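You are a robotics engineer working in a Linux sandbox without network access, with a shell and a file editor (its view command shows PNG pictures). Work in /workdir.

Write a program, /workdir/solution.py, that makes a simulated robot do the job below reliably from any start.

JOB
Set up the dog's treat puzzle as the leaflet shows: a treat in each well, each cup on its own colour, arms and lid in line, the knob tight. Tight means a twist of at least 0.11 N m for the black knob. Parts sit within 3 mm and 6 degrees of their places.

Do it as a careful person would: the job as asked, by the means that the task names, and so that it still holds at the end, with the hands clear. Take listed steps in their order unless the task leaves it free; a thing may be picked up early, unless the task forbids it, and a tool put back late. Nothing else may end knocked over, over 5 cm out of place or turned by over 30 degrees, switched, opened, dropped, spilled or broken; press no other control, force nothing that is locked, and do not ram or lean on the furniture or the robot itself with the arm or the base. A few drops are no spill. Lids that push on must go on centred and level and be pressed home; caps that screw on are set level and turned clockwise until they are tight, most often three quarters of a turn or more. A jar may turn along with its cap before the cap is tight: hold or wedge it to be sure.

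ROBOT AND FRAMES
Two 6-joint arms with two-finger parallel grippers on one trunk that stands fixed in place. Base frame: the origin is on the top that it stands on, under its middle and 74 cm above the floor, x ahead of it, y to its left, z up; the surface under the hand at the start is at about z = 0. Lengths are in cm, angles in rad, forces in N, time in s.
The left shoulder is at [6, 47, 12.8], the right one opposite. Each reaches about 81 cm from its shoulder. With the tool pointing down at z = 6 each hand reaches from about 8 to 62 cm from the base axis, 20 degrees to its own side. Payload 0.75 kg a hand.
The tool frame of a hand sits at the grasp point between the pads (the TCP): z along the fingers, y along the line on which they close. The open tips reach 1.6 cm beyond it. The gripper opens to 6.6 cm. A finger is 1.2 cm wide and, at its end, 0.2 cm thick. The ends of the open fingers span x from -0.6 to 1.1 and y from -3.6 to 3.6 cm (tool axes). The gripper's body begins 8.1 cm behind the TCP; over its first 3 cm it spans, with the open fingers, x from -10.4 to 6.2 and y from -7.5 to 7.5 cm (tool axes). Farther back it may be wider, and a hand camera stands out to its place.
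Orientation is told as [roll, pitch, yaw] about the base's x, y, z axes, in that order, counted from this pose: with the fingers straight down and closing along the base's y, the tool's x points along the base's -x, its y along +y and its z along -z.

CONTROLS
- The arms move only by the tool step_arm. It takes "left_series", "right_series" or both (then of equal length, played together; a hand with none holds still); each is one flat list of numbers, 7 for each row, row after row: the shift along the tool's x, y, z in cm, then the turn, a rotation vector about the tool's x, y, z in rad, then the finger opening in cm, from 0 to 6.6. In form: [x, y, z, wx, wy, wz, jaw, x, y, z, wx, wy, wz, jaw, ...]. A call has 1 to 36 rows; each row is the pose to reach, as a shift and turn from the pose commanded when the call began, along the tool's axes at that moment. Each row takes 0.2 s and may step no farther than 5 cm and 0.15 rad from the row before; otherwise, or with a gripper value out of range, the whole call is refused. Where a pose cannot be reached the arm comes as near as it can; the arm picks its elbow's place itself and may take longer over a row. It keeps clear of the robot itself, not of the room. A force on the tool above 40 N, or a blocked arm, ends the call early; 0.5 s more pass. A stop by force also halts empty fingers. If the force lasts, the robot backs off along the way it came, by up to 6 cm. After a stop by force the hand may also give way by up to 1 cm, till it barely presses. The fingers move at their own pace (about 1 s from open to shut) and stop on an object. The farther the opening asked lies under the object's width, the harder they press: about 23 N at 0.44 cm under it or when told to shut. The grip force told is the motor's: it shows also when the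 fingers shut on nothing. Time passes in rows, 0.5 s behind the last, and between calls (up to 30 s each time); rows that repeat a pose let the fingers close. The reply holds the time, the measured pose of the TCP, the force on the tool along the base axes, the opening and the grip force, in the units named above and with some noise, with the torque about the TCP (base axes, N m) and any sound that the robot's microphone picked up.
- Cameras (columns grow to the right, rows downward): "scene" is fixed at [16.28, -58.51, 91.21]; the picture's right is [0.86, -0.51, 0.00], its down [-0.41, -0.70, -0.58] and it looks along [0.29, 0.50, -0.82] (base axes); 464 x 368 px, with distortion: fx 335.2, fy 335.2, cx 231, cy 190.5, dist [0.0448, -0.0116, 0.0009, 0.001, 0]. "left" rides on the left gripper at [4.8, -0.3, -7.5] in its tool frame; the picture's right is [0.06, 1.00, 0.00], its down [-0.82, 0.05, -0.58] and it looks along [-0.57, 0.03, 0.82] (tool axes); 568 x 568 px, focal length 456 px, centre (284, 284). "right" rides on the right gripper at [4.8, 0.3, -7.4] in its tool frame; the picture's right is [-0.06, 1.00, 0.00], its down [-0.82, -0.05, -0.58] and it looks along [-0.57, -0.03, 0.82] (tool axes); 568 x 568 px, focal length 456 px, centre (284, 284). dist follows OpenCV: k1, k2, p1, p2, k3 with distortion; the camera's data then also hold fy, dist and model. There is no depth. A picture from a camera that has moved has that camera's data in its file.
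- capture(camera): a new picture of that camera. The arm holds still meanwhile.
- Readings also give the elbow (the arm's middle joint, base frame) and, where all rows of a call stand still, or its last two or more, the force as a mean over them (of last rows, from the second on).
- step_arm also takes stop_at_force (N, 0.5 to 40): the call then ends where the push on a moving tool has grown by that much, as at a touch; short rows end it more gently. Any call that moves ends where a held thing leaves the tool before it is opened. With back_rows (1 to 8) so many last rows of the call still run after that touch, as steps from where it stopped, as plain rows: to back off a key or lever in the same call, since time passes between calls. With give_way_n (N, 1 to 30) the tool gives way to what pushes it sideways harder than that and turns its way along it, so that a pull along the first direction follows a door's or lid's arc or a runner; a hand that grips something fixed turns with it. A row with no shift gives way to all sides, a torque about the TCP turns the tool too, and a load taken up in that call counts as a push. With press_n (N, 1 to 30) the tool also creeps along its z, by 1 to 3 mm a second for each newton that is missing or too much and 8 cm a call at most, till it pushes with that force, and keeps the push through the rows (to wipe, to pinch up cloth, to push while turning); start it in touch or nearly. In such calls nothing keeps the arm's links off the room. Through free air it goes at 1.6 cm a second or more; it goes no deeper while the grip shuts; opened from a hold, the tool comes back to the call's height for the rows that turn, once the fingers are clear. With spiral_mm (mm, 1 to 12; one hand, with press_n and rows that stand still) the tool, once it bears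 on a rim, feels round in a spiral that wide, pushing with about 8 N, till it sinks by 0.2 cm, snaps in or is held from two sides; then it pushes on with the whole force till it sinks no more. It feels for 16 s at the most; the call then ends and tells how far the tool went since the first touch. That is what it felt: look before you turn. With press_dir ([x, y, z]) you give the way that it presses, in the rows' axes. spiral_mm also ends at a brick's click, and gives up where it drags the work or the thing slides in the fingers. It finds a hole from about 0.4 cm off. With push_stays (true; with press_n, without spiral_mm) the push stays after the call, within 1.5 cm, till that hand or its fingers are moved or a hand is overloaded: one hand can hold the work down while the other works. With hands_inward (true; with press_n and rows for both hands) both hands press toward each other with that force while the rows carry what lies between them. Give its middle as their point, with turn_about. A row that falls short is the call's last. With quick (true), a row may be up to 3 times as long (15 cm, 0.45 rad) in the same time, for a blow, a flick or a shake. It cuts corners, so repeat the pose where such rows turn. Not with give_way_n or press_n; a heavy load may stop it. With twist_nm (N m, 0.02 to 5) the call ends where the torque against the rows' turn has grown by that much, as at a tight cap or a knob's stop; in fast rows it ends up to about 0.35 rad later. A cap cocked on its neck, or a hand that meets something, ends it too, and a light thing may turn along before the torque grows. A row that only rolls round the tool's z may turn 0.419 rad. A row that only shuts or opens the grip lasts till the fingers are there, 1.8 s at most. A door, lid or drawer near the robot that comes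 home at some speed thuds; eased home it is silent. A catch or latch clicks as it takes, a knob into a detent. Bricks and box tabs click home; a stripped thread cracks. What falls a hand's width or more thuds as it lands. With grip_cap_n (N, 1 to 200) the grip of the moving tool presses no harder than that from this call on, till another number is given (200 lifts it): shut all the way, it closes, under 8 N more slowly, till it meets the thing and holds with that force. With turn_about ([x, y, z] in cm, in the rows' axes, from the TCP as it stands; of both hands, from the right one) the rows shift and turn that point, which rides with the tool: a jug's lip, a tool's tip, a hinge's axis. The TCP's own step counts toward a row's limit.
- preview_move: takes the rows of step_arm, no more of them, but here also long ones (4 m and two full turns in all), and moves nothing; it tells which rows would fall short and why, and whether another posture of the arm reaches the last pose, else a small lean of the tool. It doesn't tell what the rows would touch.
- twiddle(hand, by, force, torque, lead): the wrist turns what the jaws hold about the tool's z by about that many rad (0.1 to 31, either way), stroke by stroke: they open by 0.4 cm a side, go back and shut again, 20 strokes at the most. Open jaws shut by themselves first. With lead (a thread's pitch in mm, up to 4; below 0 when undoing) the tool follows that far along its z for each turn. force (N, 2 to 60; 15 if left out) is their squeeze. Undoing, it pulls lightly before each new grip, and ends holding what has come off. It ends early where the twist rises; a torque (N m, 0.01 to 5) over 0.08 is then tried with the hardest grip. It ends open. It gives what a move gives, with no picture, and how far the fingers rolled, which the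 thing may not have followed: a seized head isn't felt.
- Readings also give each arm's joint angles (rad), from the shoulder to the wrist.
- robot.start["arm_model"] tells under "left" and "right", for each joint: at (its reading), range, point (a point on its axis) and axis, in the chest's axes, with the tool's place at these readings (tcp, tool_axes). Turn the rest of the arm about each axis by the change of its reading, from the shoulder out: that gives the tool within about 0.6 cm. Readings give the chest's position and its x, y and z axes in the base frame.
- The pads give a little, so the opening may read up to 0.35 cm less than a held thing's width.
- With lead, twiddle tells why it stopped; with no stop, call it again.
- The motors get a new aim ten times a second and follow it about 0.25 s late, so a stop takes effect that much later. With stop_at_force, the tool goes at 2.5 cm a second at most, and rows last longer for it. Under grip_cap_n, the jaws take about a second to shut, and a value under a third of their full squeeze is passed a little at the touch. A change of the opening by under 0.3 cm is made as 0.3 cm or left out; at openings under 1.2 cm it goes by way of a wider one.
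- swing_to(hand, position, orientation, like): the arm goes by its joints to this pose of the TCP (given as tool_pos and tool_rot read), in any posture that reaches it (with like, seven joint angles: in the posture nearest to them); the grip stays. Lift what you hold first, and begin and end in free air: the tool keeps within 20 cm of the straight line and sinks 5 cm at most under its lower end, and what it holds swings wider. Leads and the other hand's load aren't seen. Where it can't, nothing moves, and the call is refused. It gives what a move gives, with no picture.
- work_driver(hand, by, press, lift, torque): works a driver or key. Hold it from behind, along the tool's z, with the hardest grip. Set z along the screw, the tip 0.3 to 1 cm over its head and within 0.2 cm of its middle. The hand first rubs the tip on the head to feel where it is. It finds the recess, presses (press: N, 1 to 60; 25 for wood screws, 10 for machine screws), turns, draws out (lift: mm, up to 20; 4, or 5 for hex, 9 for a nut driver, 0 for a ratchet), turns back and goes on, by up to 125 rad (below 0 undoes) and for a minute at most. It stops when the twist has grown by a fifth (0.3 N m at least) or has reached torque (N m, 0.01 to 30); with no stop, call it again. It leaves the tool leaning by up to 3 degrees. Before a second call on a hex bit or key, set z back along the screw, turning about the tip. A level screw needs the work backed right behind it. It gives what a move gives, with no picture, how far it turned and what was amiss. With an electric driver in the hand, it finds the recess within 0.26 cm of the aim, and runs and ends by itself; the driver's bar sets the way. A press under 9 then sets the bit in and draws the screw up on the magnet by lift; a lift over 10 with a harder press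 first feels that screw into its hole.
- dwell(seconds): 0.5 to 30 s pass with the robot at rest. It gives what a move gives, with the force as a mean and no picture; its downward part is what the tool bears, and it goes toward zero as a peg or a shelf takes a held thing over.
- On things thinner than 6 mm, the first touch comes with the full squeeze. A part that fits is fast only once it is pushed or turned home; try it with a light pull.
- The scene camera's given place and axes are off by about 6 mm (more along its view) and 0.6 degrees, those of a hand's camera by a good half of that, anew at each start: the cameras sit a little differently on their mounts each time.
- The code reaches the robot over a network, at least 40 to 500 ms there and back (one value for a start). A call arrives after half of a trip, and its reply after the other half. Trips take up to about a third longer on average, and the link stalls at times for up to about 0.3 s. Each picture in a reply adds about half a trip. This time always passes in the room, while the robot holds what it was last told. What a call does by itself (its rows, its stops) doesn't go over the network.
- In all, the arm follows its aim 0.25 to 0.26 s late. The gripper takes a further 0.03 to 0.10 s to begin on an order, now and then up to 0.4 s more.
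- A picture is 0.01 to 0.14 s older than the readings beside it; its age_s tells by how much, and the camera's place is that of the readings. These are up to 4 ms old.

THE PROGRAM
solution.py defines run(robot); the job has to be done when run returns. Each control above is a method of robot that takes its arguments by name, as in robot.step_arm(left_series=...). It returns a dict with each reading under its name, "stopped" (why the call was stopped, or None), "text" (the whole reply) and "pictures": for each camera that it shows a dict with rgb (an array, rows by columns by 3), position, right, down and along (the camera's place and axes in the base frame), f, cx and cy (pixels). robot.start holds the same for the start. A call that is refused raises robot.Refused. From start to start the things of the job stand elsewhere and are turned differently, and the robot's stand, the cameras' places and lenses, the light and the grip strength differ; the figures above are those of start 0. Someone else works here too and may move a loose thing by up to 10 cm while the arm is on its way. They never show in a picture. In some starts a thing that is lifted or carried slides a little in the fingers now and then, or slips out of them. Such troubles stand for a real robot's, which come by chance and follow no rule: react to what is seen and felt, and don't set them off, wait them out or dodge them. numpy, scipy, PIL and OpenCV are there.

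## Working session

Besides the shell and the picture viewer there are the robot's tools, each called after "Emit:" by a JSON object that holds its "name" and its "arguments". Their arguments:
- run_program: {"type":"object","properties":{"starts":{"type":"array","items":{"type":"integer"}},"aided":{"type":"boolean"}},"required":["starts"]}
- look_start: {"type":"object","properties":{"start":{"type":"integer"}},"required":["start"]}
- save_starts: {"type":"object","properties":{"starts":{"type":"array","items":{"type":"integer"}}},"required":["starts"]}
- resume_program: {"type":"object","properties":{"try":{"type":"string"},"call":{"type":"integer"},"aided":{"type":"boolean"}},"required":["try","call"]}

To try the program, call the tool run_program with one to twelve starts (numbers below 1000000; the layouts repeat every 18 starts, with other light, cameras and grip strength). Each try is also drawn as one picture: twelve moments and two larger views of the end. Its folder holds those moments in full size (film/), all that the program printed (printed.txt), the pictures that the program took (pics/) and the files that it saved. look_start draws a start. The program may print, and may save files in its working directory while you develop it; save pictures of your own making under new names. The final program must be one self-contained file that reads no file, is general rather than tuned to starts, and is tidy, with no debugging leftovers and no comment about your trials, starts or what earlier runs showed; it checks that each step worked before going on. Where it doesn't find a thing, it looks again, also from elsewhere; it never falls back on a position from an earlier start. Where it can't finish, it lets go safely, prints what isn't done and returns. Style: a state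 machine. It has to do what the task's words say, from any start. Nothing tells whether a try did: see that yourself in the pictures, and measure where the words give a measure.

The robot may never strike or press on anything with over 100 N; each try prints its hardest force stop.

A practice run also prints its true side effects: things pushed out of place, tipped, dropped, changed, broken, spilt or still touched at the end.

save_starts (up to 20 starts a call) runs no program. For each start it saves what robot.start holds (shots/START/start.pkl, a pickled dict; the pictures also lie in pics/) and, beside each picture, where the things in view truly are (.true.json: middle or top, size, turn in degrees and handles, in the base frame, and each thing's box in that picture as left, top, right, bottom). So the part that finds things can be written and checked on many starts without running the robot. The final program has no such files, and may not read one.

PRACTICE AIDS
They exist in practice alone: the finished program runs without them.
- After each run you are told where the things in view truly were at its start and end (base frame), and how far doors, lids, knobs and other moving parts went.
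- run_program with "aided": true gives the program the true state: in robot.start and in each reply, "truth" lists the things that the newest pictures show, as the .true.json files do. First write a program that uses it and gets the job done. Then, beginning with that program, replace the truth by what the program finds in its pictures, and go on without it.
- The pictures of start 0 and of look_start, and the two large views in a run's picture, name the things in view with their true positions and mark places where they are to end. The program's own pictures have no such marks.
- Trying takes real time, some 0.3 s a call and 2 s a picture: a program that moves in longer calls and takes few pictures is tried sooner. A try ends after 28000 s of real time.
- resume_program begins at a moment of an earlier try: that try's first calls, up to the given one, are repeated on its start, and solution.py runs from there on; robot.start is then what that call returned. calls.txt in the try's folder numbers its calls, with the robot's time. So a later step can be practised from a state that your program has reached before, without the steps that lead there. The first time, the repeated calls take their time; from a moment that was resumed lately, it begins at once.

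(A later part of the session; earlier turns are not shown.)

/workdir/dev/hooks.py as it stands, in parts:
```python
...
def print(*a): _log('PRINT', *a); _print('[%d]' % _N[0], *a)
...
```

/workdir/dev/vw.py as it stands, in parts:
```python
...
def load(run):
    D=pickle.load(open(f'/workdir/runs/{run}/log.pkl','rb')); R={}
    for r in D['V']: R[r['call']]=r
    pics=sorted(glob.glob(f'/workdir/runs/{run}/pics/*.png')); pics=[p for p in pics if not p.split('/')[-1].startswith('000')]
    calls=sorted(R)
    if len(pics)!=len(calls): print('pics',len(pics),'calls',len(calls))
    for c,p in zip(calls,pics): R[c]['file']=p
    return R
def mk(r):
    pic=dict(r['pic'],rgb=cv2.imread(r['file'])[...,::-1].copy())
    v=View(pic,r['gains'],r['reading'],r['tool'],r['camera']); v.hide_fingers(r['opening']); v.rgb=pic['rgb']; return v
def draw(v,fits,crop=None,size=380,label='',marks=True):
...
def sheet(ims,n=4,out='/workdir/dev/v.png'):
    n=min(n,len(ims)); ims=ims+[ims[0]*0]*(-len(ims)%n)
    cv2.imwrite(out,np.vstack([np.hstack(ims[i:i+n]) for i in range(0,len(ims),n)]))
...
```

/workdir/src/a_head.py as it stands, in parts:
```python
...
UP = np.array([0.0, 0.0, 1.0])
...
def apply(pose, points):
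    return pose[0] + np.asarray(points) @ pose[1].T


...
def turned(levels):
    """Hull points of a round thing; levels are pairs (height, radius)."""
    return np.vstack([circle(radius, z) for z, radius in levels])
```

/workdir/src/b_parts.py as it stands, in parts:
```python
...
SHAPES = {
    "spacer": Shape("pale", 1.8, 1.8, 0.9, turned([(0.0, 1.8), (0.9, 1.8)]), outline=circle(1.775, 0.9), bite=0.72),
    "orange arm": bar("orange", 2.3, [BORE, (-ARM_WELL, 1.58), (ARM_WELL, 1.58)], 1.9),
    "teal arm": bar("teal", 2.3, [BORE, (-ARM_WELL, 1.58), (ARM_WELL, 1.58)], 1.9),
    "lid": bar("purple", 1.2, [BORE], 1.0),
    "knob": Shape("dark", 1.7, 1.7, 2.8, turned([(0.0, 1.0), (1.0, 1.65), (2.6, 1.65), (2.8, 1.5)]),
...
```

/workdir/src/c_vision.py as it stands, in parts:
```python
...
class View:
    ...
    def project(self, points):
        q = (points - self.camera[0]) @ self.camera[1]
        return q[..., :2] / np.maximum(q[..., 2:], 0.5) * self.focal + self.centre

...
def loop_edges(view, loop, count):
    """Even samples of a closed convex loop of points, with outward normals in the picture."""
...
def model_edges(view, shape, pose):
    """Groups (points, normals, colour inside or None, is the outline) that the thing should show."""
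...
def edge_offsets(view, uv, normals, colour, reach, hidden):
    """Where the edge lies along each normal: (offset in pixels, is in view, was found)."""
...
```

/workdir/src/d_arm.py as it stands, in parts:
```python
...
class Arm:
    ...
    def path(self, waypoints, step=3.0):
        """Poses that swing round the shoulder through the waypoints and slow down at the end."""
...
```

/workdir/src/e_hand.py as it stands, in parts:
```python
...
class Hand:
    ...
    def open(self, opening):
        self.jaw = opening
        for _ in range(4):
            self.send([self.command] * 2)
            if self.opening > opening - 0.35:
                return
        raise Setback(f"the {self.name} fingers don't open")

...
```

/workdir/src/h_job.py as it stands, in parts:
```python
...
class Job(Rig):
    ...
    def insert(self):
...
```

```bash
cd /workdir && cat dev/hooks.py; ls runs; python3 dev/vw.py 014_start17 | tail -50; grep -n -i "knob" runs/014_start2/log.txt | head -40
```

```text
# ======== development hooks ========
import pickle as _pk, time as _tm, traceback as _tb
np.set_printoptions(precision=2, suppress=True, linewidth=200)
_L = []; _V = []; _T = {}; _N = [0]; _S = []
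def _log(*a):
    _L.append('%4d ' % _N[0] + ' '.join(str(x) for x in a))
class _Rob:
    def __init__(s, r): s.r = r; s.start = r.start; s.Refused = r.Refused
    def __getattr__(s, n):
        f = getattr(s.r, n)
        def g(**k):
            out = f(**k); _N[0] += 1
            if n == 'capture': out['pictures'][k['camera']]['call'] = _N[0]
            if out.get('truth'): _T['last'] = out['truth']
            if n not in ('capture', 'preview_move'):
                _T['time'] = out.get('time')
                t = out['text']; odd = [l for l in t.split('\n') if not l.startswith(('left joints', 'right joints')) and not l.startswith(('time', 'left_', 'right_', 'chest', 'truth')) and l.strip()]
                if odd: _log('   TEXT', n, ' / '.join(odd)[:400])
            elif n == 'preview_move' and 'every row is in reach' not in out: _log('   PREVIEW', out['text'][:300])
            return out
        return g
def _flat(o, memo):
    if id(o) in memo: return ('ref', id(o))
    if isinstance(o, (list, tuple)): return ('seq', type(o).__name__, [_flat(x, memo) for x in o])
    if isinstance(o, dict): return ('dict', [(_flat(k, memo), _flat(v, memo)) for k, v in o.items() if not (isinstance(k, str) and k == 'rgb')])
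    if isinstance(o, _Rob): return ('robot',)
    if type(o).__name__ in ('Job', 'Hand', 'Arm', 'Calibration', 'Scene', 'Part', 'Step', 'Stance', 'Friction'):
        memo[id(o)] = o; return ('obj', id(o), type(o).__name__, _flat(o.__dict__, memo))
    if isinstance(o, np.ndarray):
        if o.size > 3000: return ('val', _big.setdefault(o.tobytes(), o.copy()))
        return ('val', o.copy())
    return ('val', o)
_big = {}
def _unflat(f, robot, memo):
    k = f[0]
    if k == 'ref': return memo[f[1]]
    if k == 'seq': return {'list': list, 'tuple': tuple}[f[1]](_unflat(x, robot, memo) for x in f[2])
    if k == 'dict': return {_unflat(a, robot, memo): _unflat(b, robot, memo) for a, b in f[1]}
    if k == 'robot': return robot
    if k == 'obj':
        o = memo[f[1]] = object.__new__(globals()[f[2]]); o.__dict__.update(_unflat(f[3], robot, memo)); return o
    return f[1].copy() if isinstance(f[1], np.ndarray) else f[1]
def _wrap(cls, name, after=None, before=None):
    if not hasattr(cls, name): return
    f = getattr(cls, name)
    def g(s, *a, **k):
        b = before(s, *a, **k) if before else None
        out = f(s, *a, **k)
        if after: after(s, out, b, *a, **k)
        return out
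    g.__name__ = name; setattr(cls, name, g)
_J = []
def _state(name):
    def before(j):
        if not _J: _J.append(j)
        if not _OFF: _S.append((_N[0], name, _flat(j, {})))
        st = j.stance
        _log(name.upper(), '%s %s' % (j.step.name, j.step.where) if name == 'locate' else '', ('%s yaw %.2f tilt %.2f along %.1f cost %.2f spot %s' % (st.hand.name, st.yaw, st.tilt, st.along, st.cost, j.spot and j.spot[0])) if name in ('approach', 'lower') else '')
    _wrap(Job, name, before=before)
_OFF = False
for _n in _STATES: _state(_n)
def _ff(f): return 'None' if f is None else 'seen %.2f match %.2f tw %s %s' % (f.seen, f.match, f.twist[:3], np.degrees(f.twist[3:]).round(1))
_F = []
_fs = fit_shape
def fit_shape(view, shape, *a, **k):
    f = _fs(view, shape, *a, **k); _F[:] = [f]
    if hasattr(view, 'rec'): view.rec['fits'].append((next((n for n, s in {**SHAPES, 'board': BOARD, 'sunk': SUNK_TREAT}.items() if s.hull is shape.hull), None), f.pose, f.match, f.seen, view.camera))
    return f
def _view(h, v, b, pic):
    v.rec = dict(call=pic.get('call'), hand=h.name, pic={k: x for k, x in pic.items() if k != 'rgb'}, gains=h.gains, reading=v.reading, tool=v.tool, camera=v.camera, opening=h.opening, fits=[], truth=_T.get('last')); _V.append(v.rec)
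_wrap(Hand, 'view', _view)
_wrap(Hand, 'learn_camera', lambda h, o, b, p: _log('  camera', h.name, o, h.gains, h.mount_shift))
_wrap(Hand, 'settle', lambda h, o, b, pose, point, *a, **k: _log('  settle n=%d' % (_N[0] - b), apply(pose, point) - apply(h.tool, point), 'bias', (h.friction.state[:6] * 1000).round(0)), lambda h, *a, **k: _N[0])
_wrap(Hand, 'nudge', lambda h, o, b, pose, point, *a, **k: _log('    nudge', 'z %.2f' % apply(pose, point)[2], 'miss', apply(pose, point) - apply(h.tool, point), 'ang %.1f' % np.degrees(norm(rlog(pose[1].T @ h.tool[1]))), 'T' * bool(k.get('touching'))))
for _n in ('shut', 'open'): _wrap(Hand, _n, lambda h, o, b, *a, **k: _log('  jaw', a, h.opening, 'calls', _N[0] - b, 'tips %.2f' % tip_level(h.tool)), lambda *a: _N[0])
_wrap(Job, 'see_board', lambda j, o, b, *a, **k: _log('  board', a[0].name, 'OK' if o else 'FAIL', _ff(_F[0] if _F else None), 'slack %.3f' % _F[0].slack(10.) if _F else '', 'strain %.0f' % getattr(j.calibration, 'strain', -1), j.calibration.state[-3:-1], '%.1f' % np.degrees(j.calibration.state[-1])), lambda j, *a, **k: _F.clear())
_wrap(Hand, 'measure_load', lambda h, o, b, *a, **k: _log('  load', 'seen %.2f match %.2f' % (_F[0].seen, _F[0].match), 'd', h.load.pose[0] - b[0], np.degrees(rlog(h.load.pose[1] @ b[1].T)).round(1), 'at', h.load.pose[0], 'open', h.opening), lambda h, *a, **k: h.load.pose)
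_wrap(Job, 'inspect', lambda j, o, b, step, *a, **k: _log('  inspect', step.name, 'seen %.2f match %.2f' % (o.seen, o.match), 'off', compose(invert(j.scene.seat(step)), o.pose)[0], 'yaw %.1f +-%.1f' % (np.degrees(wrap(heading(o.pose[1]) - heading(j.scene.board[1]), np.pi)), np.degrees(max(o.information[5, 5], 1) ** -.5))))
_wrap(Job, 'take_stock', lambda j, o, b: _log('  stock', [(p.name, p.pose[0].round(1).tolist()) for p in j.scene.loose], len(j.scene.walls)))
_print = print
def print(*a): _log('PRINT', *a); _print('[%d]' % _N[0], *a)
def run(robot):
    r = _Rob(robot); t0 = _tm.time()
    try:
        if _RESUME:
            D = _pk.load(open('/workdir/runs/%s/log.pkl' % _RESUME[0], 'rb'))
            n, name, f = [s for s in D['S'] if s[0] == _RESUME[1]][_RESUME[2] if len(_RESUME) > 2 else -1]
            j = _unflat(f, r, {}); _N[0] = n; j.survey = getattr(j, name); j.run()
        else: Job(r).run()
    except Exception: _log(_tb.format_exc()); _print(_tb.format_exc()[-1500:])
    finally:
        open('log.txt', 'w').write('\n'.join(_L) + '\n'); _pk.dump(dict(V=_V, S=_S), open('log.pkl', 'wb'))
        _print('calls', _N[0], 'robot time', _T.get('time'), 'real %.0f' % (_tm.time() - t0))
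002_start1
003_start17
004_start1
004_start14
004_start2
005_start3
006_start18
006_start20
007_start5
008_start2
009_start2
009_start4
010_start2
011_start2
011_start4
012_start2
012_start4
013_start2
014_start17
014_start2
014_start9
124 right [19.86 -6.26  9.1 ] [('orange arm', np.float64(0.03)), ('orange arm', np.float64(0.1)), ('orange arm', np.float64(0.1))]
135 right [19.83 -6.37 14.19] [('orange arm', np.float64(0.12)), ('orange arm', np.float64(0.09)), ('sunk', np.float64(1.0))]
138 right [ 42.45 -36.29   8.17] [('treat', np.float64(1.0)), ('treat', np.float64(1.0)), ('treat', np.float64(1.0))]
140 right [ 42.15 -36.38   4.74] [('treat', np.float64(1.0))]
145 right [ 42.08 -36.51   5.04] [('treat', np.float64(1.0))]
149 right [21.71  3.18 12.54] [('orange arm', np.float64(0.07)), ('orange arm', np.float64(0.0)), ('orange arm', np.float64(0.06))]
151 right [21.74  3.16  8.99] [('orange arm', np.float64(0.0)), ('orange arm', np.float64(0.0)), ('orange arm', np.float64(0.02))]
159 right [21.78  3.03 14.18] [('orange arm', np.float64(0.06)), ('orange arm', np.float64(0.06)), ('sunk', np.float64(1.0))]
164 left [34.97 26.13  8.66] [('teal arm', np.float64(0.95)), ('teal arm', np.float64(0.39)), ('teal arm', np.float64(0.31))]
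166 left [34.81 26.11  4.74] [('teal arm', np.float64(0.97))]
172 left [34.64 26.04  4.07] [('teal arm', np.float64(0.97))]
176 left [20.36 -2.28 17.79] [('orange arm', np.float64(0.0)), ('orange arm', np.float64(0.0)), ('orange arm', np.float64(0.0))]
178 left [20.52 -2.09 13.31] [('orange arm', np.float64(0.0)), ('orange arm', np.float64(0.0)), ('orange arm', np.float64(0.0))]
186 left [20.69 -2.01 15.58] [('orange arm', np.float64(0.0)), ('orange arm', np.float64(0.19)), ('orange arm', np.float64(0.0))]
191 right [ 41.77 -31.38   8.22] [('treat', np.float64(1.0)), ('treat', np.float64(1.0)), ('treat', np.float64(1.0))]
193 right [ 41.62 -31.12   4.74] [('treat', np.float64(1.0))]
198 right [ 41.64 -31.37   5.21] [('treat', np.float64(1.0))]
201 right [19.8 -6.3 14.6] [('orange arm', np.float64(0.04)), ('orange arm', np.float64(0.0)), ('orange arm', np.float64(0.07))]
203 right [19.77 -6.38 11.39] [('orange arm', np.float64(0.02)), ('orange arm', np.float64(0.0)), ('orange arm', np.float64(0.02))]
208 right [19.69 -6.3  16.35] [('orange arm', np.float64(0.08)), ('orange arm', np.float64(0.1)), ('sunk', np.float64(1.0))]
211 right [ 41.62 -25.7    8.2 ] [('treat', np.float64(1.0)), ('treat', np.float64(1.0)), ('treat', np.float64(1.0))]
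213 right [ 41.46 -25.93   4.9 ] [('treat', np.float64(1.0))]
218 right [ 41.6  -25.96   5.11] [('treat', np.float64(1.0))]
221 right [21.91  3.2  14.7 ] [('orange arm', np.float64(0.0)), ('orange arm', np.float64(0.0)), ('orange arm', np.float64(0.08))]
223 right [21.88  3.19 11.58] [('orange arm', np.float64(0.0)), ('orange arm', np.float64(0.0)), ('orange arm', np.float64(0.0))]
234 right [21.78  3.3  16.52] [('orange arm', np.float64(0.0)), ('orange arm', np.float64(0.11)), ('sunk', np.float64(1.0))]
239 left [52.78 35.32  8.06] [('lid', np.float64(1.0)), ('lid', np.float64(0.52)), ('lid', np.float64(0.53))]
241 left [52.95 35.1   3.76] [('lid', np.float64(0.96))]
247 left [52.92 35.25  3.6 ] [('lid', np.float64(1.0))]
252 left [20.38 -2.27 16.31] [('orange arm', np.float64(0.0)), ('orange arm', np.float64(0.0)), ('orange arm', np.float64(0.0))]
254 left [20.46 -2.08 13.57] [('orange arm', np.float64(0.0)), ('orange arm', np.float64(0.0)), ('orange arm', np.float64(0.0))]
260 left [20.47 -2.12 17.04] [('orange arm', np.float64(0.0)), ('orange arm', np.float64(0.14)), ('orange arm', np.float64(0.0))]
264 left [34.   46.38  8.92] [('knob', np.float64(0.55))]
268 left [30.52 46.6  21.18] [('knob', np.float64(0.21)), ('knob', np.float64(0.68))]
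271 left [33.72 46.28  8.92] [('knob', np.float64(0.53))]
275 left [30.39 46.75 20.98] [('knob', np.float64(0.27)), ('knob', np.float64(0.68))]
278 left [33.89 46.38  8.86] [('knob', np.float64(0.53))]
282 left [30.25 46.67 21.11] [('knob', np.float64(0.26)), ('knob', np.float64(0.65))]
285 left [33.7  46.34  8.87] [('knob', np.float64(0.53))]
289 left [30.34 46.62 21.03] [('knob', np.float64(0.1)), ('knob', np.float64(0.68))]
292 left [33.72 46.34  8.98] [('knob', np.float64(0.52))]
296 left [30.25 46.62 21.07] [('knob', np.float64(0.2)), ('knob', np.float64(0.7))]
299 left [33.75 46.4   9.  ] [('knob', np.float64(0.53))]
303 left [30.4  46.69 21.08] [('knob', np.float64(0.26)), ('knob', np.float64(0.58))]
305 left [32.29 48.62 24.12] [('knob', np.float64(0.65))]
308 left [33.74 46.37  8.92] [('knob', np.float64(0.52))]
312 left [30.38 46.71 21.15] [('knob', np.float64(0.26)), ('knob', np.float64(0.63))]
315 left [33.7  46.46  8.92] [('knob', np.float64(0.48))]
319 left [30.28 46.52 21.16] [('knob', np.float64(0.07)), ('knob', np.float64(0.7))]
322 left [33.42 46.32  8.76] [('knob', np.float64(0.55))]
24:  43   stock [('red cup', [24.0, -53.6, -0.0]), ('blue cup', [20.0, -17.6, -0.1]), ('treat', [40.0, -40.2, 0.4]), ('green cup', [30.0, -20.7, -0.1]), ('treat', [40.1, -34.6, 0.4]), ('treat', [40.1, -29.4, 0.4]), ('yellow cup', [12.7, -9.6, -0.0]), ('treat', [45.9, -40.5, 0.4]), ('treat', [40.4, -24.2, 0.4]), ('treat', [45.9, -34.8, 0.4]), ('treat', [45.5, -29.5, 0.4]), ('teal arm', [25.5, 25.6, 0.1]), ('orange arm', [42.1, 27.1, -0.0]), ('treat', [45.9, -23.7, 0.4]), ('knob', [47.7, 43.9, -0.0]), ('lid', [20.3, 44.5, 0.4]), ('spacer', [49.6, 33.3, 0.0])] 5452
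334: 268 LOCATE knob on the post 
339: 274 PRINT the knob has moved
342: 276 LOCATE knob on the post 
347: 281 PRINT the knob has moved
350: 283 LOCATE knob on the post 
402: 315 PRINT knob 10.1 10.12
404: 316 PRINT knob 9.8 10.11
406: 317 PRINT knob 9.5 9.84
408: 318 PRINT knob 9.2 9.84
418: 322   inspect knob seen 0.92 match 0.65 off [-0.04 -0.    0.27] yaw 38.2 +-5.3
```

```bash
cd /workdir && sed -n 332,420p runs/014_start2/log.txt | cut -c1-230; python3 dev/vw.py 014_start17 264 264- 268 268-; cp dev/v.png dev/v2.png; python3 dev/vw.py 014_start2 | sed -n '/knob/p' | cut -c1-150
```

```text
 268   inspect orange arm seen 0.00 match 0.00 off [0. 0. 0.] yaw 0.3 +-57.3
 268 NEXT_STEP  
 268 LOCATE knob on the post 
 268 PLAN  
 268 APPROACH  left yaw -0.07 tilt 0.00 along 0.0 cost 0.00 spot None
 272 GRASP  
 273     nudge z 3.99 miss [-0.08  0.12  0.01] ang 0.3 
 274 PRINT the knob has moved
 274 RECOVER  
 275   jaw (4.7,) 4.71 calls 1 tips 3.94
 276 LOCATE knob on the post 
 276 PLAN  
 276 APPROACH  left yaw -0.08 tilt 0.00 along 0.0 cost 0.00 spot None
 279 GRASP  
 280     nudge z 4.01 miss [-0.09 -0.13  0.04] ang 0.6 
 281 PRINT the knob has moved
 281 RECOVER  
 282   jaw (4.7,) 4.71 calls 1 tips 3.93
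 283 LOCATE knob on the post 
 283 PLAN  
 283 APPROACH  left yaw -0.08 tilt 0.00 along 0.0 cost 0.00 spot None
 286 GRASP  
 287     nudge z 4.01 miss [-0.06  0.03 -0.2 ] ang 0.4 
 289     nudge z 3.28 miss [ 0.07  0.01 -0.09] ang 0.4 
 289   settle n=1 [ 0.07  0.01 -0.09] bias [ 0. -6. -6.  5.  3. -2.]
 290     nudge z 1.78 miss [0.11 0.03 0.08] ang 0.4 
 291     nudge z 1.18 miss [ 0.12 -0.04  0.09] ang 0.4 
 292     nudge z 1.18 miss [ 0.06 -0.09  0.13] ang 0.6 
 292   settle n=2 [ 0.06 -0.09  0.13] bias [ 0. -6. -7.  5.  3. -3.]
 293   jaw (15.0,) 3.21 calls 1 tips 1.01
 295   load seen 0.60 match 0.47 d [0. 0. 0.] [0. 0. 0.] at [ 0.08 -0.    2.63] open 3.21
 295 CARRY  
 299   load seen 0.60 match 0.67 d [-0.08  0.02  0.19] [-0. -0.  0.] at [0.   0.02 2.82] open 3.21
 299   board left OK seen 0.21 match 1.00 tw [ 0.08  0.02 -0.03] [-0.   0.   0.1] slack 0.016 strain 1 [34.64  0.18] -90.0
 299   inspect lid seen 0.27 match 1.00 off [ 0.06 -0.02  0.03] yaw -0.3 +-0.1
 299   inspect teal arm seen 0.00 match 0.00 off [0. 0. 0.] yaw 0.5 +-57.3
 299   inspect orange arm seen 0.00 match 0.00 off [0. 0. 0.] yaw 0.3 +-57.3
 299 LOWER  left yaw -1.02 tilt 0.00 along 0.0 cost 0.10 spot None
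 300     nudge z 11.60 miss [-0.03 -0.15 -0.54] ang 1.0 
 301   load seen 0.62 match 0.54 d [0. 0. 0.] [0. 0. 0.] at [0.   0.02 2.82] open 3.21
 301   board left OK seen 0.20 match 1.00 tw [-0.06  0.02 -0.04] [-0.  -0.1  0. ] slack 0.017 strain 1 [34.62  0.2 ] -90.0
 301   inspect lid seen 0.29 match 1.00 off [ 0.07 -0.06  0.02] yaw -0.3 +-0.1
 301   inspect teal arm seen 0.00 match 0.00 off [0. 0. 0.] yaw 0.5 +-57.3
 301   inspect orange arm seen 0.00 match 0.00 off [0. 0. 0.] yaw 0.3 +-57.3
 302     nudge z 10.75 miss [ 0.02 -0.13  0.02] ang 1.0 
 303     nudge z 10.75 miss [-0.   -0.12  0.27] ang 1.0 
 304     nudge z 10.75 miss [-0.1  -0.16  0.01] ang 0.4 
 305     nudge z 10.75 miss [-0.03  0.07 -0.29] ang 0.6 
 306     nudge z 10.75 miss [-0.02  0.15  0.02] ang 0.7 
 307     nudge z 10.75 miss [ 0.03 -0.03  0.93] ang 0.7 
 307 PRINT the left hand is held off
 307 RECOVER  
 307 CARRY  
 310   load seen 0.60 match 0.50 d [0. 0. 0.] [0. 0. 0.] at [0.   0.02 2.82] open 3.21
 310   board left OK seen 0.23 match 1.00 tw [ 0.02  0.03 -0.02] [-0.   0.1  0.1] slack 0.015 strain 0 [34.61  0.21] -90.0
 310   inspect lid seen 0.26 match 1.00 off [ 0.02 -0.04  0.01] yaw -0.4 +-0.1
 310   inspect teal arm seen 0.00 match 0.00 off [0. 0. 0.] yaw 0.5 +-57.3
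 310   inspect orange arm seen 0.00 match 0.00 off [0. 0. 0.] yaw 0.3 +-57.3
 310 LOWER  left yaw -1.02 tilt 0.00 along 0.0 cost 0.10 spot None
 311     nudge z 11.60 miss [ 0.14 -0.07  0.01] ang 0.4 
 312   load seen 0.60 match 0.56 d [0. 0. 0.] [0. 0. 0.] at [0.   0.02 2.82] open 3.21
 312   board left OK seen 0.20 match 1.00 tw [-0.05 -0.01 -0.04] [ 0.  -0.1 -0. ] slack 0.018 strain 1 [34.59  0.21] -90.0
 312   inspect lid seen 0.28 match 1.00 off [ 0.07 -0.06  0.02] yaw -0.3 +-0.1
 312   inspect teal arm seen 0.00 match 0.00 off [0. 0. 0.] yaw 0.5 +-57.3
 312   inspect orange arm seen 0.00 match 0.00 off [0. 0. 0.] yaw 0.3 +-57.3
 313     nudge z 10.75 miss [-0.1  -0.1   0.01] ang 0.3 
 314     nudge z 10.75 miss [ 0.01 -0.03  0.12] ang 0.3 
 314   settle n=2 [ 0.01 -0.03  0.12] bias [-1. -2. -5. -0.  1.  1.]
 314 SCREW  
 315     nudge z 10.10 miss [ 0.05  0.06 -0.02] ang 0.2 T
 315 PRINT knob 10.1 10.12
 316     nudge z 9.80 miss [ 0.02  0.04 -0.31] ang 0.4 T
 316 PRINT knob 9.8 10.11
 317     nudge z 9.50 miss [-0.03 -0.02 -0.34] ang 0.4 T
 317 PRINT knob 9.5 9.84
 318     nudge z 9.20 miss [-0.03 -0.02 -0.64] ang 0.4 T
 318 PRINT knob 9.2 9.84
 319    TEXT twiddle fingers rolled: 6.353 / strokes: 6 / stopped: the arm has no room for the strokes
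 319 PRINT the arm has no room for the strokes ['time: 568.6', 'fingers rolled: 6.353', 'strokes: 6', 'stopped: the arm has no room for the strokes'] 7.88871712176172
 319 RELEASE  
 320   jaw (4.7,) 4.71 calls 1 tips 9.35
 321 CHECK  
 322   board left OK seen 0.34 match 1.00 tw [0.12 0.17 0.07] [-0.5  0.2  0.2] slack 0.014 strain 4 [34.61  0.26] -90.0
 322   inspect lid seen 0.41 match 0.99 off [-0.05  0.09  0.02] yaw -0.1 +-0.1
 322   inspect teal arm seen 0.00 match 0.00 off [0. 0. 0.] yaw 0.5 +-57.3
 322   inspect orange arm seen 0.00 match 0.00 off [0. 0. 0.] yaw 0.3 +-57.3
 322   inspect knob seen 0.92 match 0.65 off [-0.04 -0.    0.27] yaw 38.2 +-5.3
 322 NEXT_STEP  
 322 LOCATE treat in the red well 
7 left [27.48 47.49 30.1 ] [('knob', np.float64(0.7)), ('treat', np.float64(0.45)), ('treat', np.float64(0.15))]
9 left [25.21 38.08 30.08] [('lid', np.float64(0.91)), ('knob', np.float64(0.29)), ('knob', np.float64(0.82))]
11 left [19.52 30.34 30.26] [('knob', np.float64(0.23)), ('treat', np.float64(0.3)), ('green cup', np.float64(1.0))]
13 left [10.95 26.11 30.02] [('knob', np.float64(0.3)), ('yellow cup', np.float64(1.0)), ('blue cup', np.float64(1.0))]
16 right [ 25.63 -55.64  30.56] [('knob', np.float64(0.48)), ('knob', np.float64(0.3)), ('red cup', np.float64(1.0))]
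272 left [47.9  43.73  8.64] [('knob', np.float64(0.67))]
274 left [47.71 43.65  5.57] [('knob', np.float64(0.5))]
279 left [47.67 43.64  8.98] [('knob', np.float64(0.63))]
281 left [47.72 43.9   5.58] [('knob', np.float64(0.53))]
286 left [47.62 43.76  8.71] [('knob', np.float64(0.62))]
288 left [47.71 43.75  5.84] [('knob', np.float64(0.57))]
295 left [47.64 43.81  5.12] [('knob', np.float64(0.47))]
322 left [34.19  1.   19.04] [('orange arm', np.float64(0.0)), ('orange arm', np.float64(0.04)), ('knob', np.float64(0.65))]
```

View /workdir/dev/v2.png

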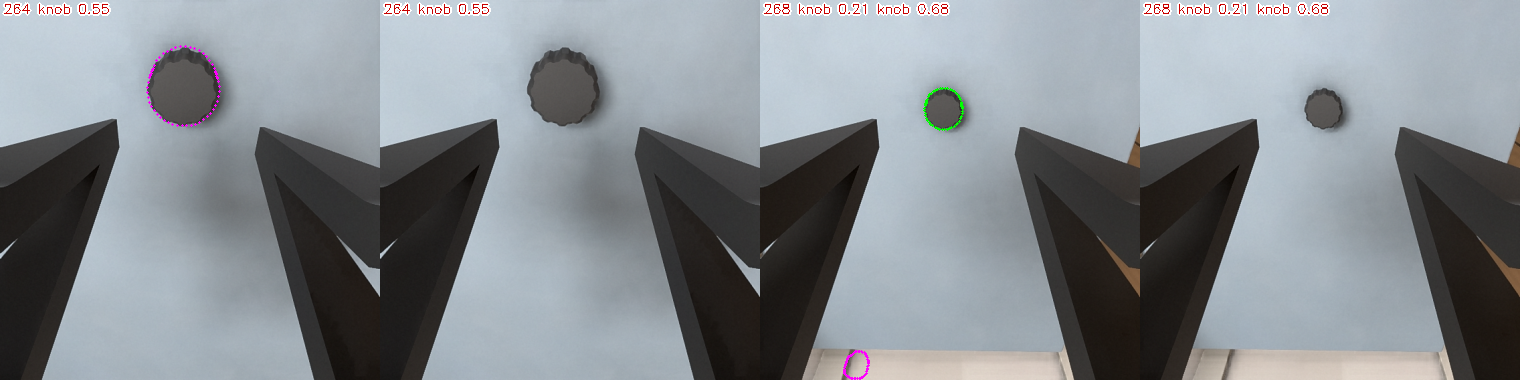

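```bash
cd /workdir && python3 dev/vw.py 014_start2 288:170,90,220 288:170,90,220- 295:150,110,270 295:150,110,270- 312:150,110,270 312:150,110,270- 322:170,60,220 322:170,60,220-; python3 - <<'E'
import json,glob
for s in (0,2):
    for f in sorted(glob.glob(f'/workdir/shots/{s}/pics/*.true.json'))[:1]:
        d=json.load(open(f))
        for t in (d if isinstance(d,list) else d.get('things',d)):
            if 'knob' in json.dumps(t): print(t)
E
```

```text
(no output)
```

View /workdir/dev/v.png

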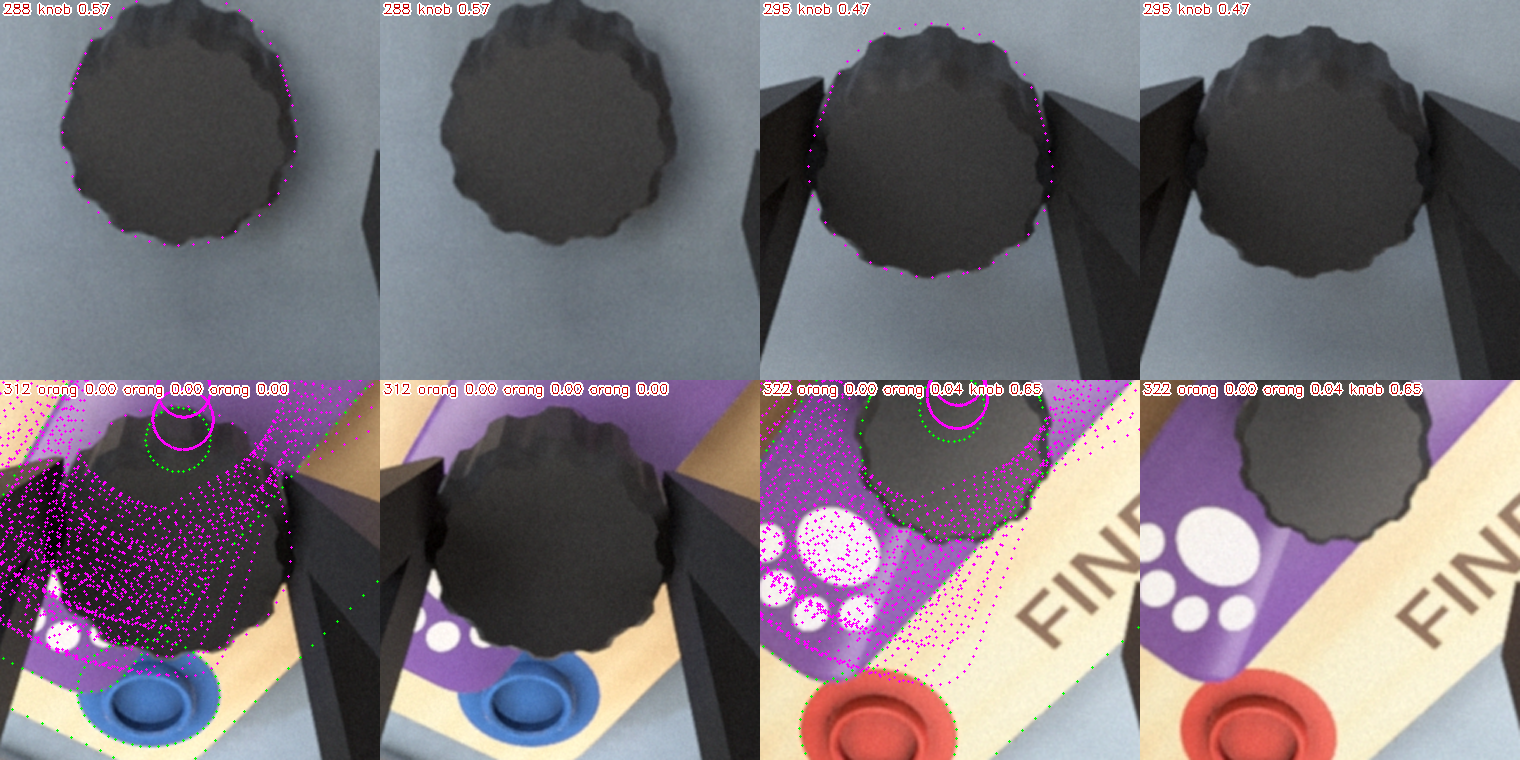

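```bash
cd /workdir && cat > dev/knob.py <<'E'
import sys; sys.argv=['x']; sys.path.insert(0,'/workdir/dev')
from vw import *
from scipy.optimize import least_squares
views=[]
for run,calls in (('014_start2',[272,274,279,281,286,288]),('014_start17',[264,268,271,275,305,308]),('014_start9',None)):
    R=load(run)
    if calls is None: calls=[c for c,r in R.items() if r['fits'] and r['fits'][-1][0]=='knob' and r['fits'][-1][2]>.45 and r['opening']>4 and r['fits'][-1][1][0][2]<1 and r['tool'][0][2]<12]
    for c in calls:
        r=R[c]; v=mk(r); f=max([f for f in r['fits'] if f[0]=='knob'],key=lambda f:f[2])
        pts,n,col,_=model_edges(v,SHAPES['knob'],f[1])[0]
        pts,n=loop_edges(v,apply(f[1],SHAPES['knob'].hull)[cv2.convexHull(v.project(apply(f[1],SHAPES['knob'].hull)).astype(np.float32),returnPoints=False)[:,0]],200)
        uv=v.project(pts); off,seen,ok=edge_offsets(v,uv,n,None,9,None)
        views.append((v,f[1],(uv+off[:,None]*n)[ok],run,c))
def res(p,show=False):
    out=[]
    for i,(v,pose,uv,run,c) in enumerate(views):
        hull=turned([(p[0],p[1]),(p[2],p[1]),(2.8,p[3])])+np.r_[pose[0][:2]+p[4+2*i:6+2*i],0]
        h=cv2.convexHull(v.project(hull).astype(np.float32))
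        d=np.array([cv2.pointPolygonTest(h,(float(a),float(b)),True) for a,b in uv])*norm(pose[0]+2*UP-v.camera[0])/v.focal
        if show: print(run,c,len(d),p[4+2*i:6+2*i],'%.3f'%d.std(), pose[0])
        out.append(d)
    return np.concatenate(out)
s=least_squares(res,np.r_[1.1,1.62,2.6,1.5,np.zeros(2*len(views))],diff_step=None,x_scale=.1,jac='3-point',loss='soft_l1',f_scale=.08,method='trf') if 0 else None
p=np.r_[1.1,1.62,2.6,1.5,np.zeros(2*len(views))]
for it in range(6):
    r=res(p); J=np.column_stack([(res(p+.01*e)-r)/.01 for e in np.eye(len(p))]); p-=np.linalg.solve(J.T@J+.3*np.eye(len(p)),J.T@r)
print(p[:4]); res(p,True)
E
python3 dev/knob.py; cat shots/2/pics/000_left.true.json | python3 -c "
import json,sys; d=json.load(sys.stdin); print(type(d)); print(str(d)[:1500])"
```

```text
[0.6  1.79 1.78 1.13]
014_start2 272 199 [0.28 0.02] 0.052 [47.63 43.77 -0.01]
014_start2 274 200 [ 0.32 -0.  ] 0.033 [47.58 43.75 -0.06]
014_start2 279 200 [0.28 0.03] 0.050 [47.62 43.78  0.01]
014_start2 281 200 [ 0.31 -0.  ] 0.035 [47.6  43.76  0.  ]
014_start2 286 200 [0.28 0.02] 0.049 [47.63 43.78  0.01]
014_start2 288 200 [ 0.3 -0. ] 0.036 [47.6  43.75 -0.02]
014_start17 264 200 [0.25 0.05] 0.049 [33.65 46.18 -0.07]
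014_start17 268 200 [0.21 0.13] 0.071 [33.66 46.3  -0.03]
014_start17 271 200 [0.25 0.06] 0.045 [33.64 46.16 -0.08]
014_start17 275 200 [0.19 0.13] 0.071 [33.65 46.28 -0.04]
014_start17 305 187 [ 0.04 -0.1 ] 0.186 [33.69 46.31 -0.01]
014_start17 308 200 [0.25 0.06] 0.046 [33.65 46.17 -0.07]
014_start9 314 142 [ 0.45 -0.15] 0.046 [46.92 26.7   0.03]
014_start9 316 200 [ 0.4  -0.13] 0.066 [46.99 26.63 -0.05]
<class 'dict'>
{'time_s': 0.0, 'things': [{'name': 'puzzle board', 'centre': [35.0, 0.0, 5.2], 'size': [31.0, 20.0, 10.3], 'yaw': -90.0, 'tilt': 0, 'foot_top_z': [0.0, 10.3], 'box': [0, 0, 465, 234]}, {'name': 'yellow puzzle cup', 'centre': [13.1, -9.9, 1.9], 'size': [4.7, 4.7, 3.8], 'yaw': -77.0, 'tilt': 0, 'foot_top_z': [0.0, 3.8]}, {'name': 'blue puzzle cup', 'centre': [20.2, -17.9, 1.9], 'size': [4.7, 4.7, 3.8], 'yaw': 120.0, 'tilt': 0, 'foot_top_z': [0.0, 3.8]}, {'name': 'green puzzle cup', 'centre': [30.2, -21.0, 1.9], 'size': [4.7, 4.7, 3.8], 'yaw': 87.0, 'tilt': 0, 'foot_top_z': [0.0, 3.8]}, {'name': 'white spacer', 'centre': [50.2, 32.7, 0.5], 'size': [3.6, 3.6, 0.9], 'yaw': -5.0, 'tilt': 0, 'foot_top_z': [0.0, 0.9]}, {'name': 'orange puzzle arm', 'centre': [42.5, 26.6, 1.2], 'size': [14.4, 4.8, 2.3], 'yaw': -85.0, 'tilt': 0, 'foot_top_z': [0.0, 2.3], 'box': [465, 157, 568, 217]}, {'name': 'teal puzzle arm', 'centre': [25.9, 25.2, 1.2], 'size': [14.4, 4.8, 2.3], 'yaw': 162.0, 'tilt': 0, 'foot_top_z': [0.0, 2.3], 'box': [549, 0, 568, 27]}, {'name': 'purple puzzle lid', 'centre': [20.7, 44.0, 0.6], 'size': [14.4, 4.8, 1.2], 'yaw': 54.0, 'tilt': 0, 'foot_top_z': [0.0, 1.2]}, {'name': 'round dog treat', 'centre': [40.5, -24.6, 1.2], 'size': [2.4, 2.4, 1.6], 'yaw': -90.0, 'tilt': 0, 'foot_top_z': [0.4, 2.0]}, {'name': 'round dog treat', 'centre': [40.2, -29.8, 1.2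], 'size': [2.4, 2.4, 1.6], 'yaw': -90.0, 'tilt': 0, 'foot_top_z': [0.4, 2.0]}, {'name': 'round dog treat', 'centre': [40.2, 
```

```bash
cd /workdir && python3 - <<'E'
import json,glob
for s in range(18):
    for f in sorted(glob.glob(f'/workdir/shots/{s}/pics/*.true.json')):
        d=json.load(open(f))
        for t in d['things']:
            if 'knob' in t['name'] and 'box' in t and 'scene' not in f: print(s,f[-20:],t)
E
python3 - <<'E'
import sys; sys.argv=['x']; sys.path.insert(0,'/workdir/dev')
from vw import *
ims=[]
for run in ('014_start2','014_start17','014_start9'):
    R=load(run); cand=[]
    pos=[f[1][0] for c,r in R.items() if c>200 for f in r['fits'] if f[0]=='knob' and f[2]>.5 and f[1][0][2]<1][0]
    for c,r in R.items():
        if c>260: break
        v=None; cam=r['camera']; q=(pos+1.4*UP-cam[0])@cam[1]
        if q[2]<3: continue
        uv=q[:2]/q[2]*r['pic']['f']+284
        if (uv>30).all() and (uv<538).all():
            d=pos-cam[0]; cand.append((np.degrees(np.arctan2(norm(d[:2]),-d[2])),norm(d),c,uv))
    cand.sort(key=lambda x:-x[0]); print(run,[(round(a),round(b),c) for a,b,c,_ in cand])
    for a,b,c,uv in [x for x in cand if x[1]<45][:4]:
        w=int(5*456/b)+6; x0,y0=np.clip((uv-w/2).astype(int),0,568-w)
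        ims.append(draw(mk(R[c]),[],(x0,y0,w),size=250,label='%d a%d d%d'%(c,a,b)))
sheet(ims,6)
E
```

```text
014_start2 [(68, 51, 204), (68, 50, 113), (66, 52, 122), (65, 53, 202), (64, 53, 213), (60, 67, 32), (33, 46, 9), (31, 45, 7)]
014_start17 [(61, 70, 31), (36, 18, 49), (36, 18, 56), (28, 44, 10), (23, 32, 53), (20, 41, 4), (18, 41, 8), (13, 39, 6)]
014_start9 [(64, 52, 229), (63, 53, 236), (57, 63, 32), (52, 58, 34), (38, 49, 11), (37, 48, 7), (35, 46, 9)]
```

View /workdir/dev/v.png

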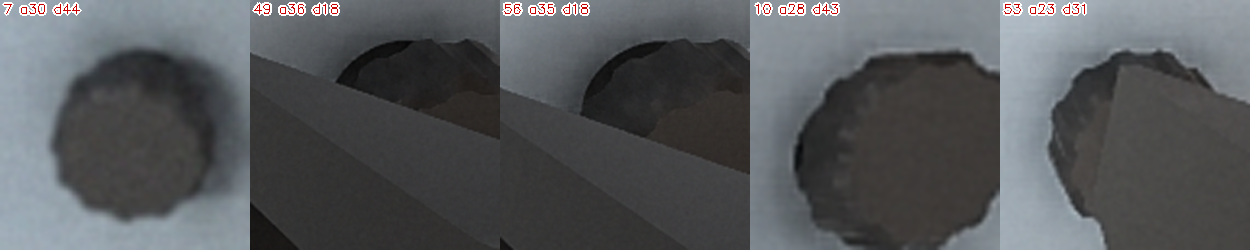

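```bash
cd /workdir && python3 - <<'E'
import re
s=open('dev/knob.py').read()
s=s[:s.index('def res')]+'''
views=[x for x in views if x[4]!=305]
runs=sorted({x[3] for x in views}); base={r:np.mean([x[1][0] for x in views if x[3]==r],axis=0) for r in runs}
def res(p,show=False):
    out=[]
    for i,(v,pose,uv,run,c) in enumerate(views):
        k=runs.index(run)
        hull=turned([(0,1.0),(p[0],p[1]),(2.6,p[1]),(2.8,p[2])])+np.r_[pose[0][:2]+p[3+2*i:5+2*i],0]
        h=cv2.convexHull(v.project(hull).astype(np.float32))
        d=np.array([cv2.pointPolygonTest(h,(float(a),float(b)),True) for a,b in uv])*norm(pose[0]+2*UP-v.camera[0])/v.focal
        if show: print(run,c,len(d),p[3+2*i:5+2*i],'%.3f'%d.std(), pose[0][:2]+p[3+2*i:5+2*i])
        out.append(d)
    return np.concatenate(out)
p=np.r_[1.1,1.62,1.5,np.zeros(2*len(views))]
for it in range(8):
    r=res(p); J=np.column_stack([(res(p+.01*e)-r)/.01 for e in np.eye(len(p))]); p-=np.linalg.solve(J.T@J+1*np.eye(len(p)),J.T@r)
print(p[:3]); res(p,True)
'''
open('dev/knob.py','w').write(s)
E
python3 dev/knob.py; grep -h -i knob shots/2/pics/000_scene.true.json | python3 -c "
import json,sys; d=json.load(sys.stdin); print([t for t in d['things'] if 'knob' in t['name']])"
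```

```text
[1.61 1.7  1.58]
014_start2 272 199 [0.02 0.03] 0.051 [47.65 43.8 ]
014_start2 274 200 [-0.01  0.02] 0.035 [47.57 43.76]
014_start2 279 200 [0.01 0.04] 0.050 [47.63 43.81]
014_start2 281 200 [-0.02  0.03] 0.036 [47.58 43.79]
014_start2 286 200 [0.   0.04] 0.049 [47.63 43.83]
014_start2 288 200 [-0.02  0.03] 0.037 [47.58 43.78]
014_start17 264 200 [-0.01  0.05] 0.048 [33.63 46.23]
014_start17 268 200 [-0.03  0.13] 0.070 [33.62 46.42]
014_start17 271 200 [-0.03  0.05] 0.044 [33.62 46.21]
014_start17 275 200 [-0.05  0.13] 0.069 [33.6  46.41]
014_start17 308 200 [-0.03  0.06] 0.044 [33.62 46.23]
014_start9 314 142 [-0.    0.01] 0.047 [46.92 26.71]
014_start9 316 200 [-0.14  0.08] 0.043 [46.85 26.71]Traceback (most recent call last):
  File "<string>", line 2, in <module>
    import json,sys; d=json.load(sys.stdin); print([t for t in d['things'] if 'knob' in t['name']])
                       ~~~~~~~~~^^^^^^^^^^^
    return loads(fp.read(),
        cls=cls, object_hook=object_hook,
        parse_float=parse_float, parse_int=parse_int,
        parse_constant=parse_constant, object_pairs_hook=object_pairs_hook, **kw)
    return _default_decoder.decode(s)
           ~~~~~~~~~~~~~~~~~~~~~~~^^^
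    obj, end = self.raw_decode(s, idx=_w(s, 0).end())
               ~~~~~~~~~~~~~~~^^^^^^^^^^^^^^^^^^^^^^^
    raise JSONDecodeError("Expecting value", s, err.value) from None
json.decoder.JSONDecodeError: Expecting value: line 1 column 1 (char 0)
```

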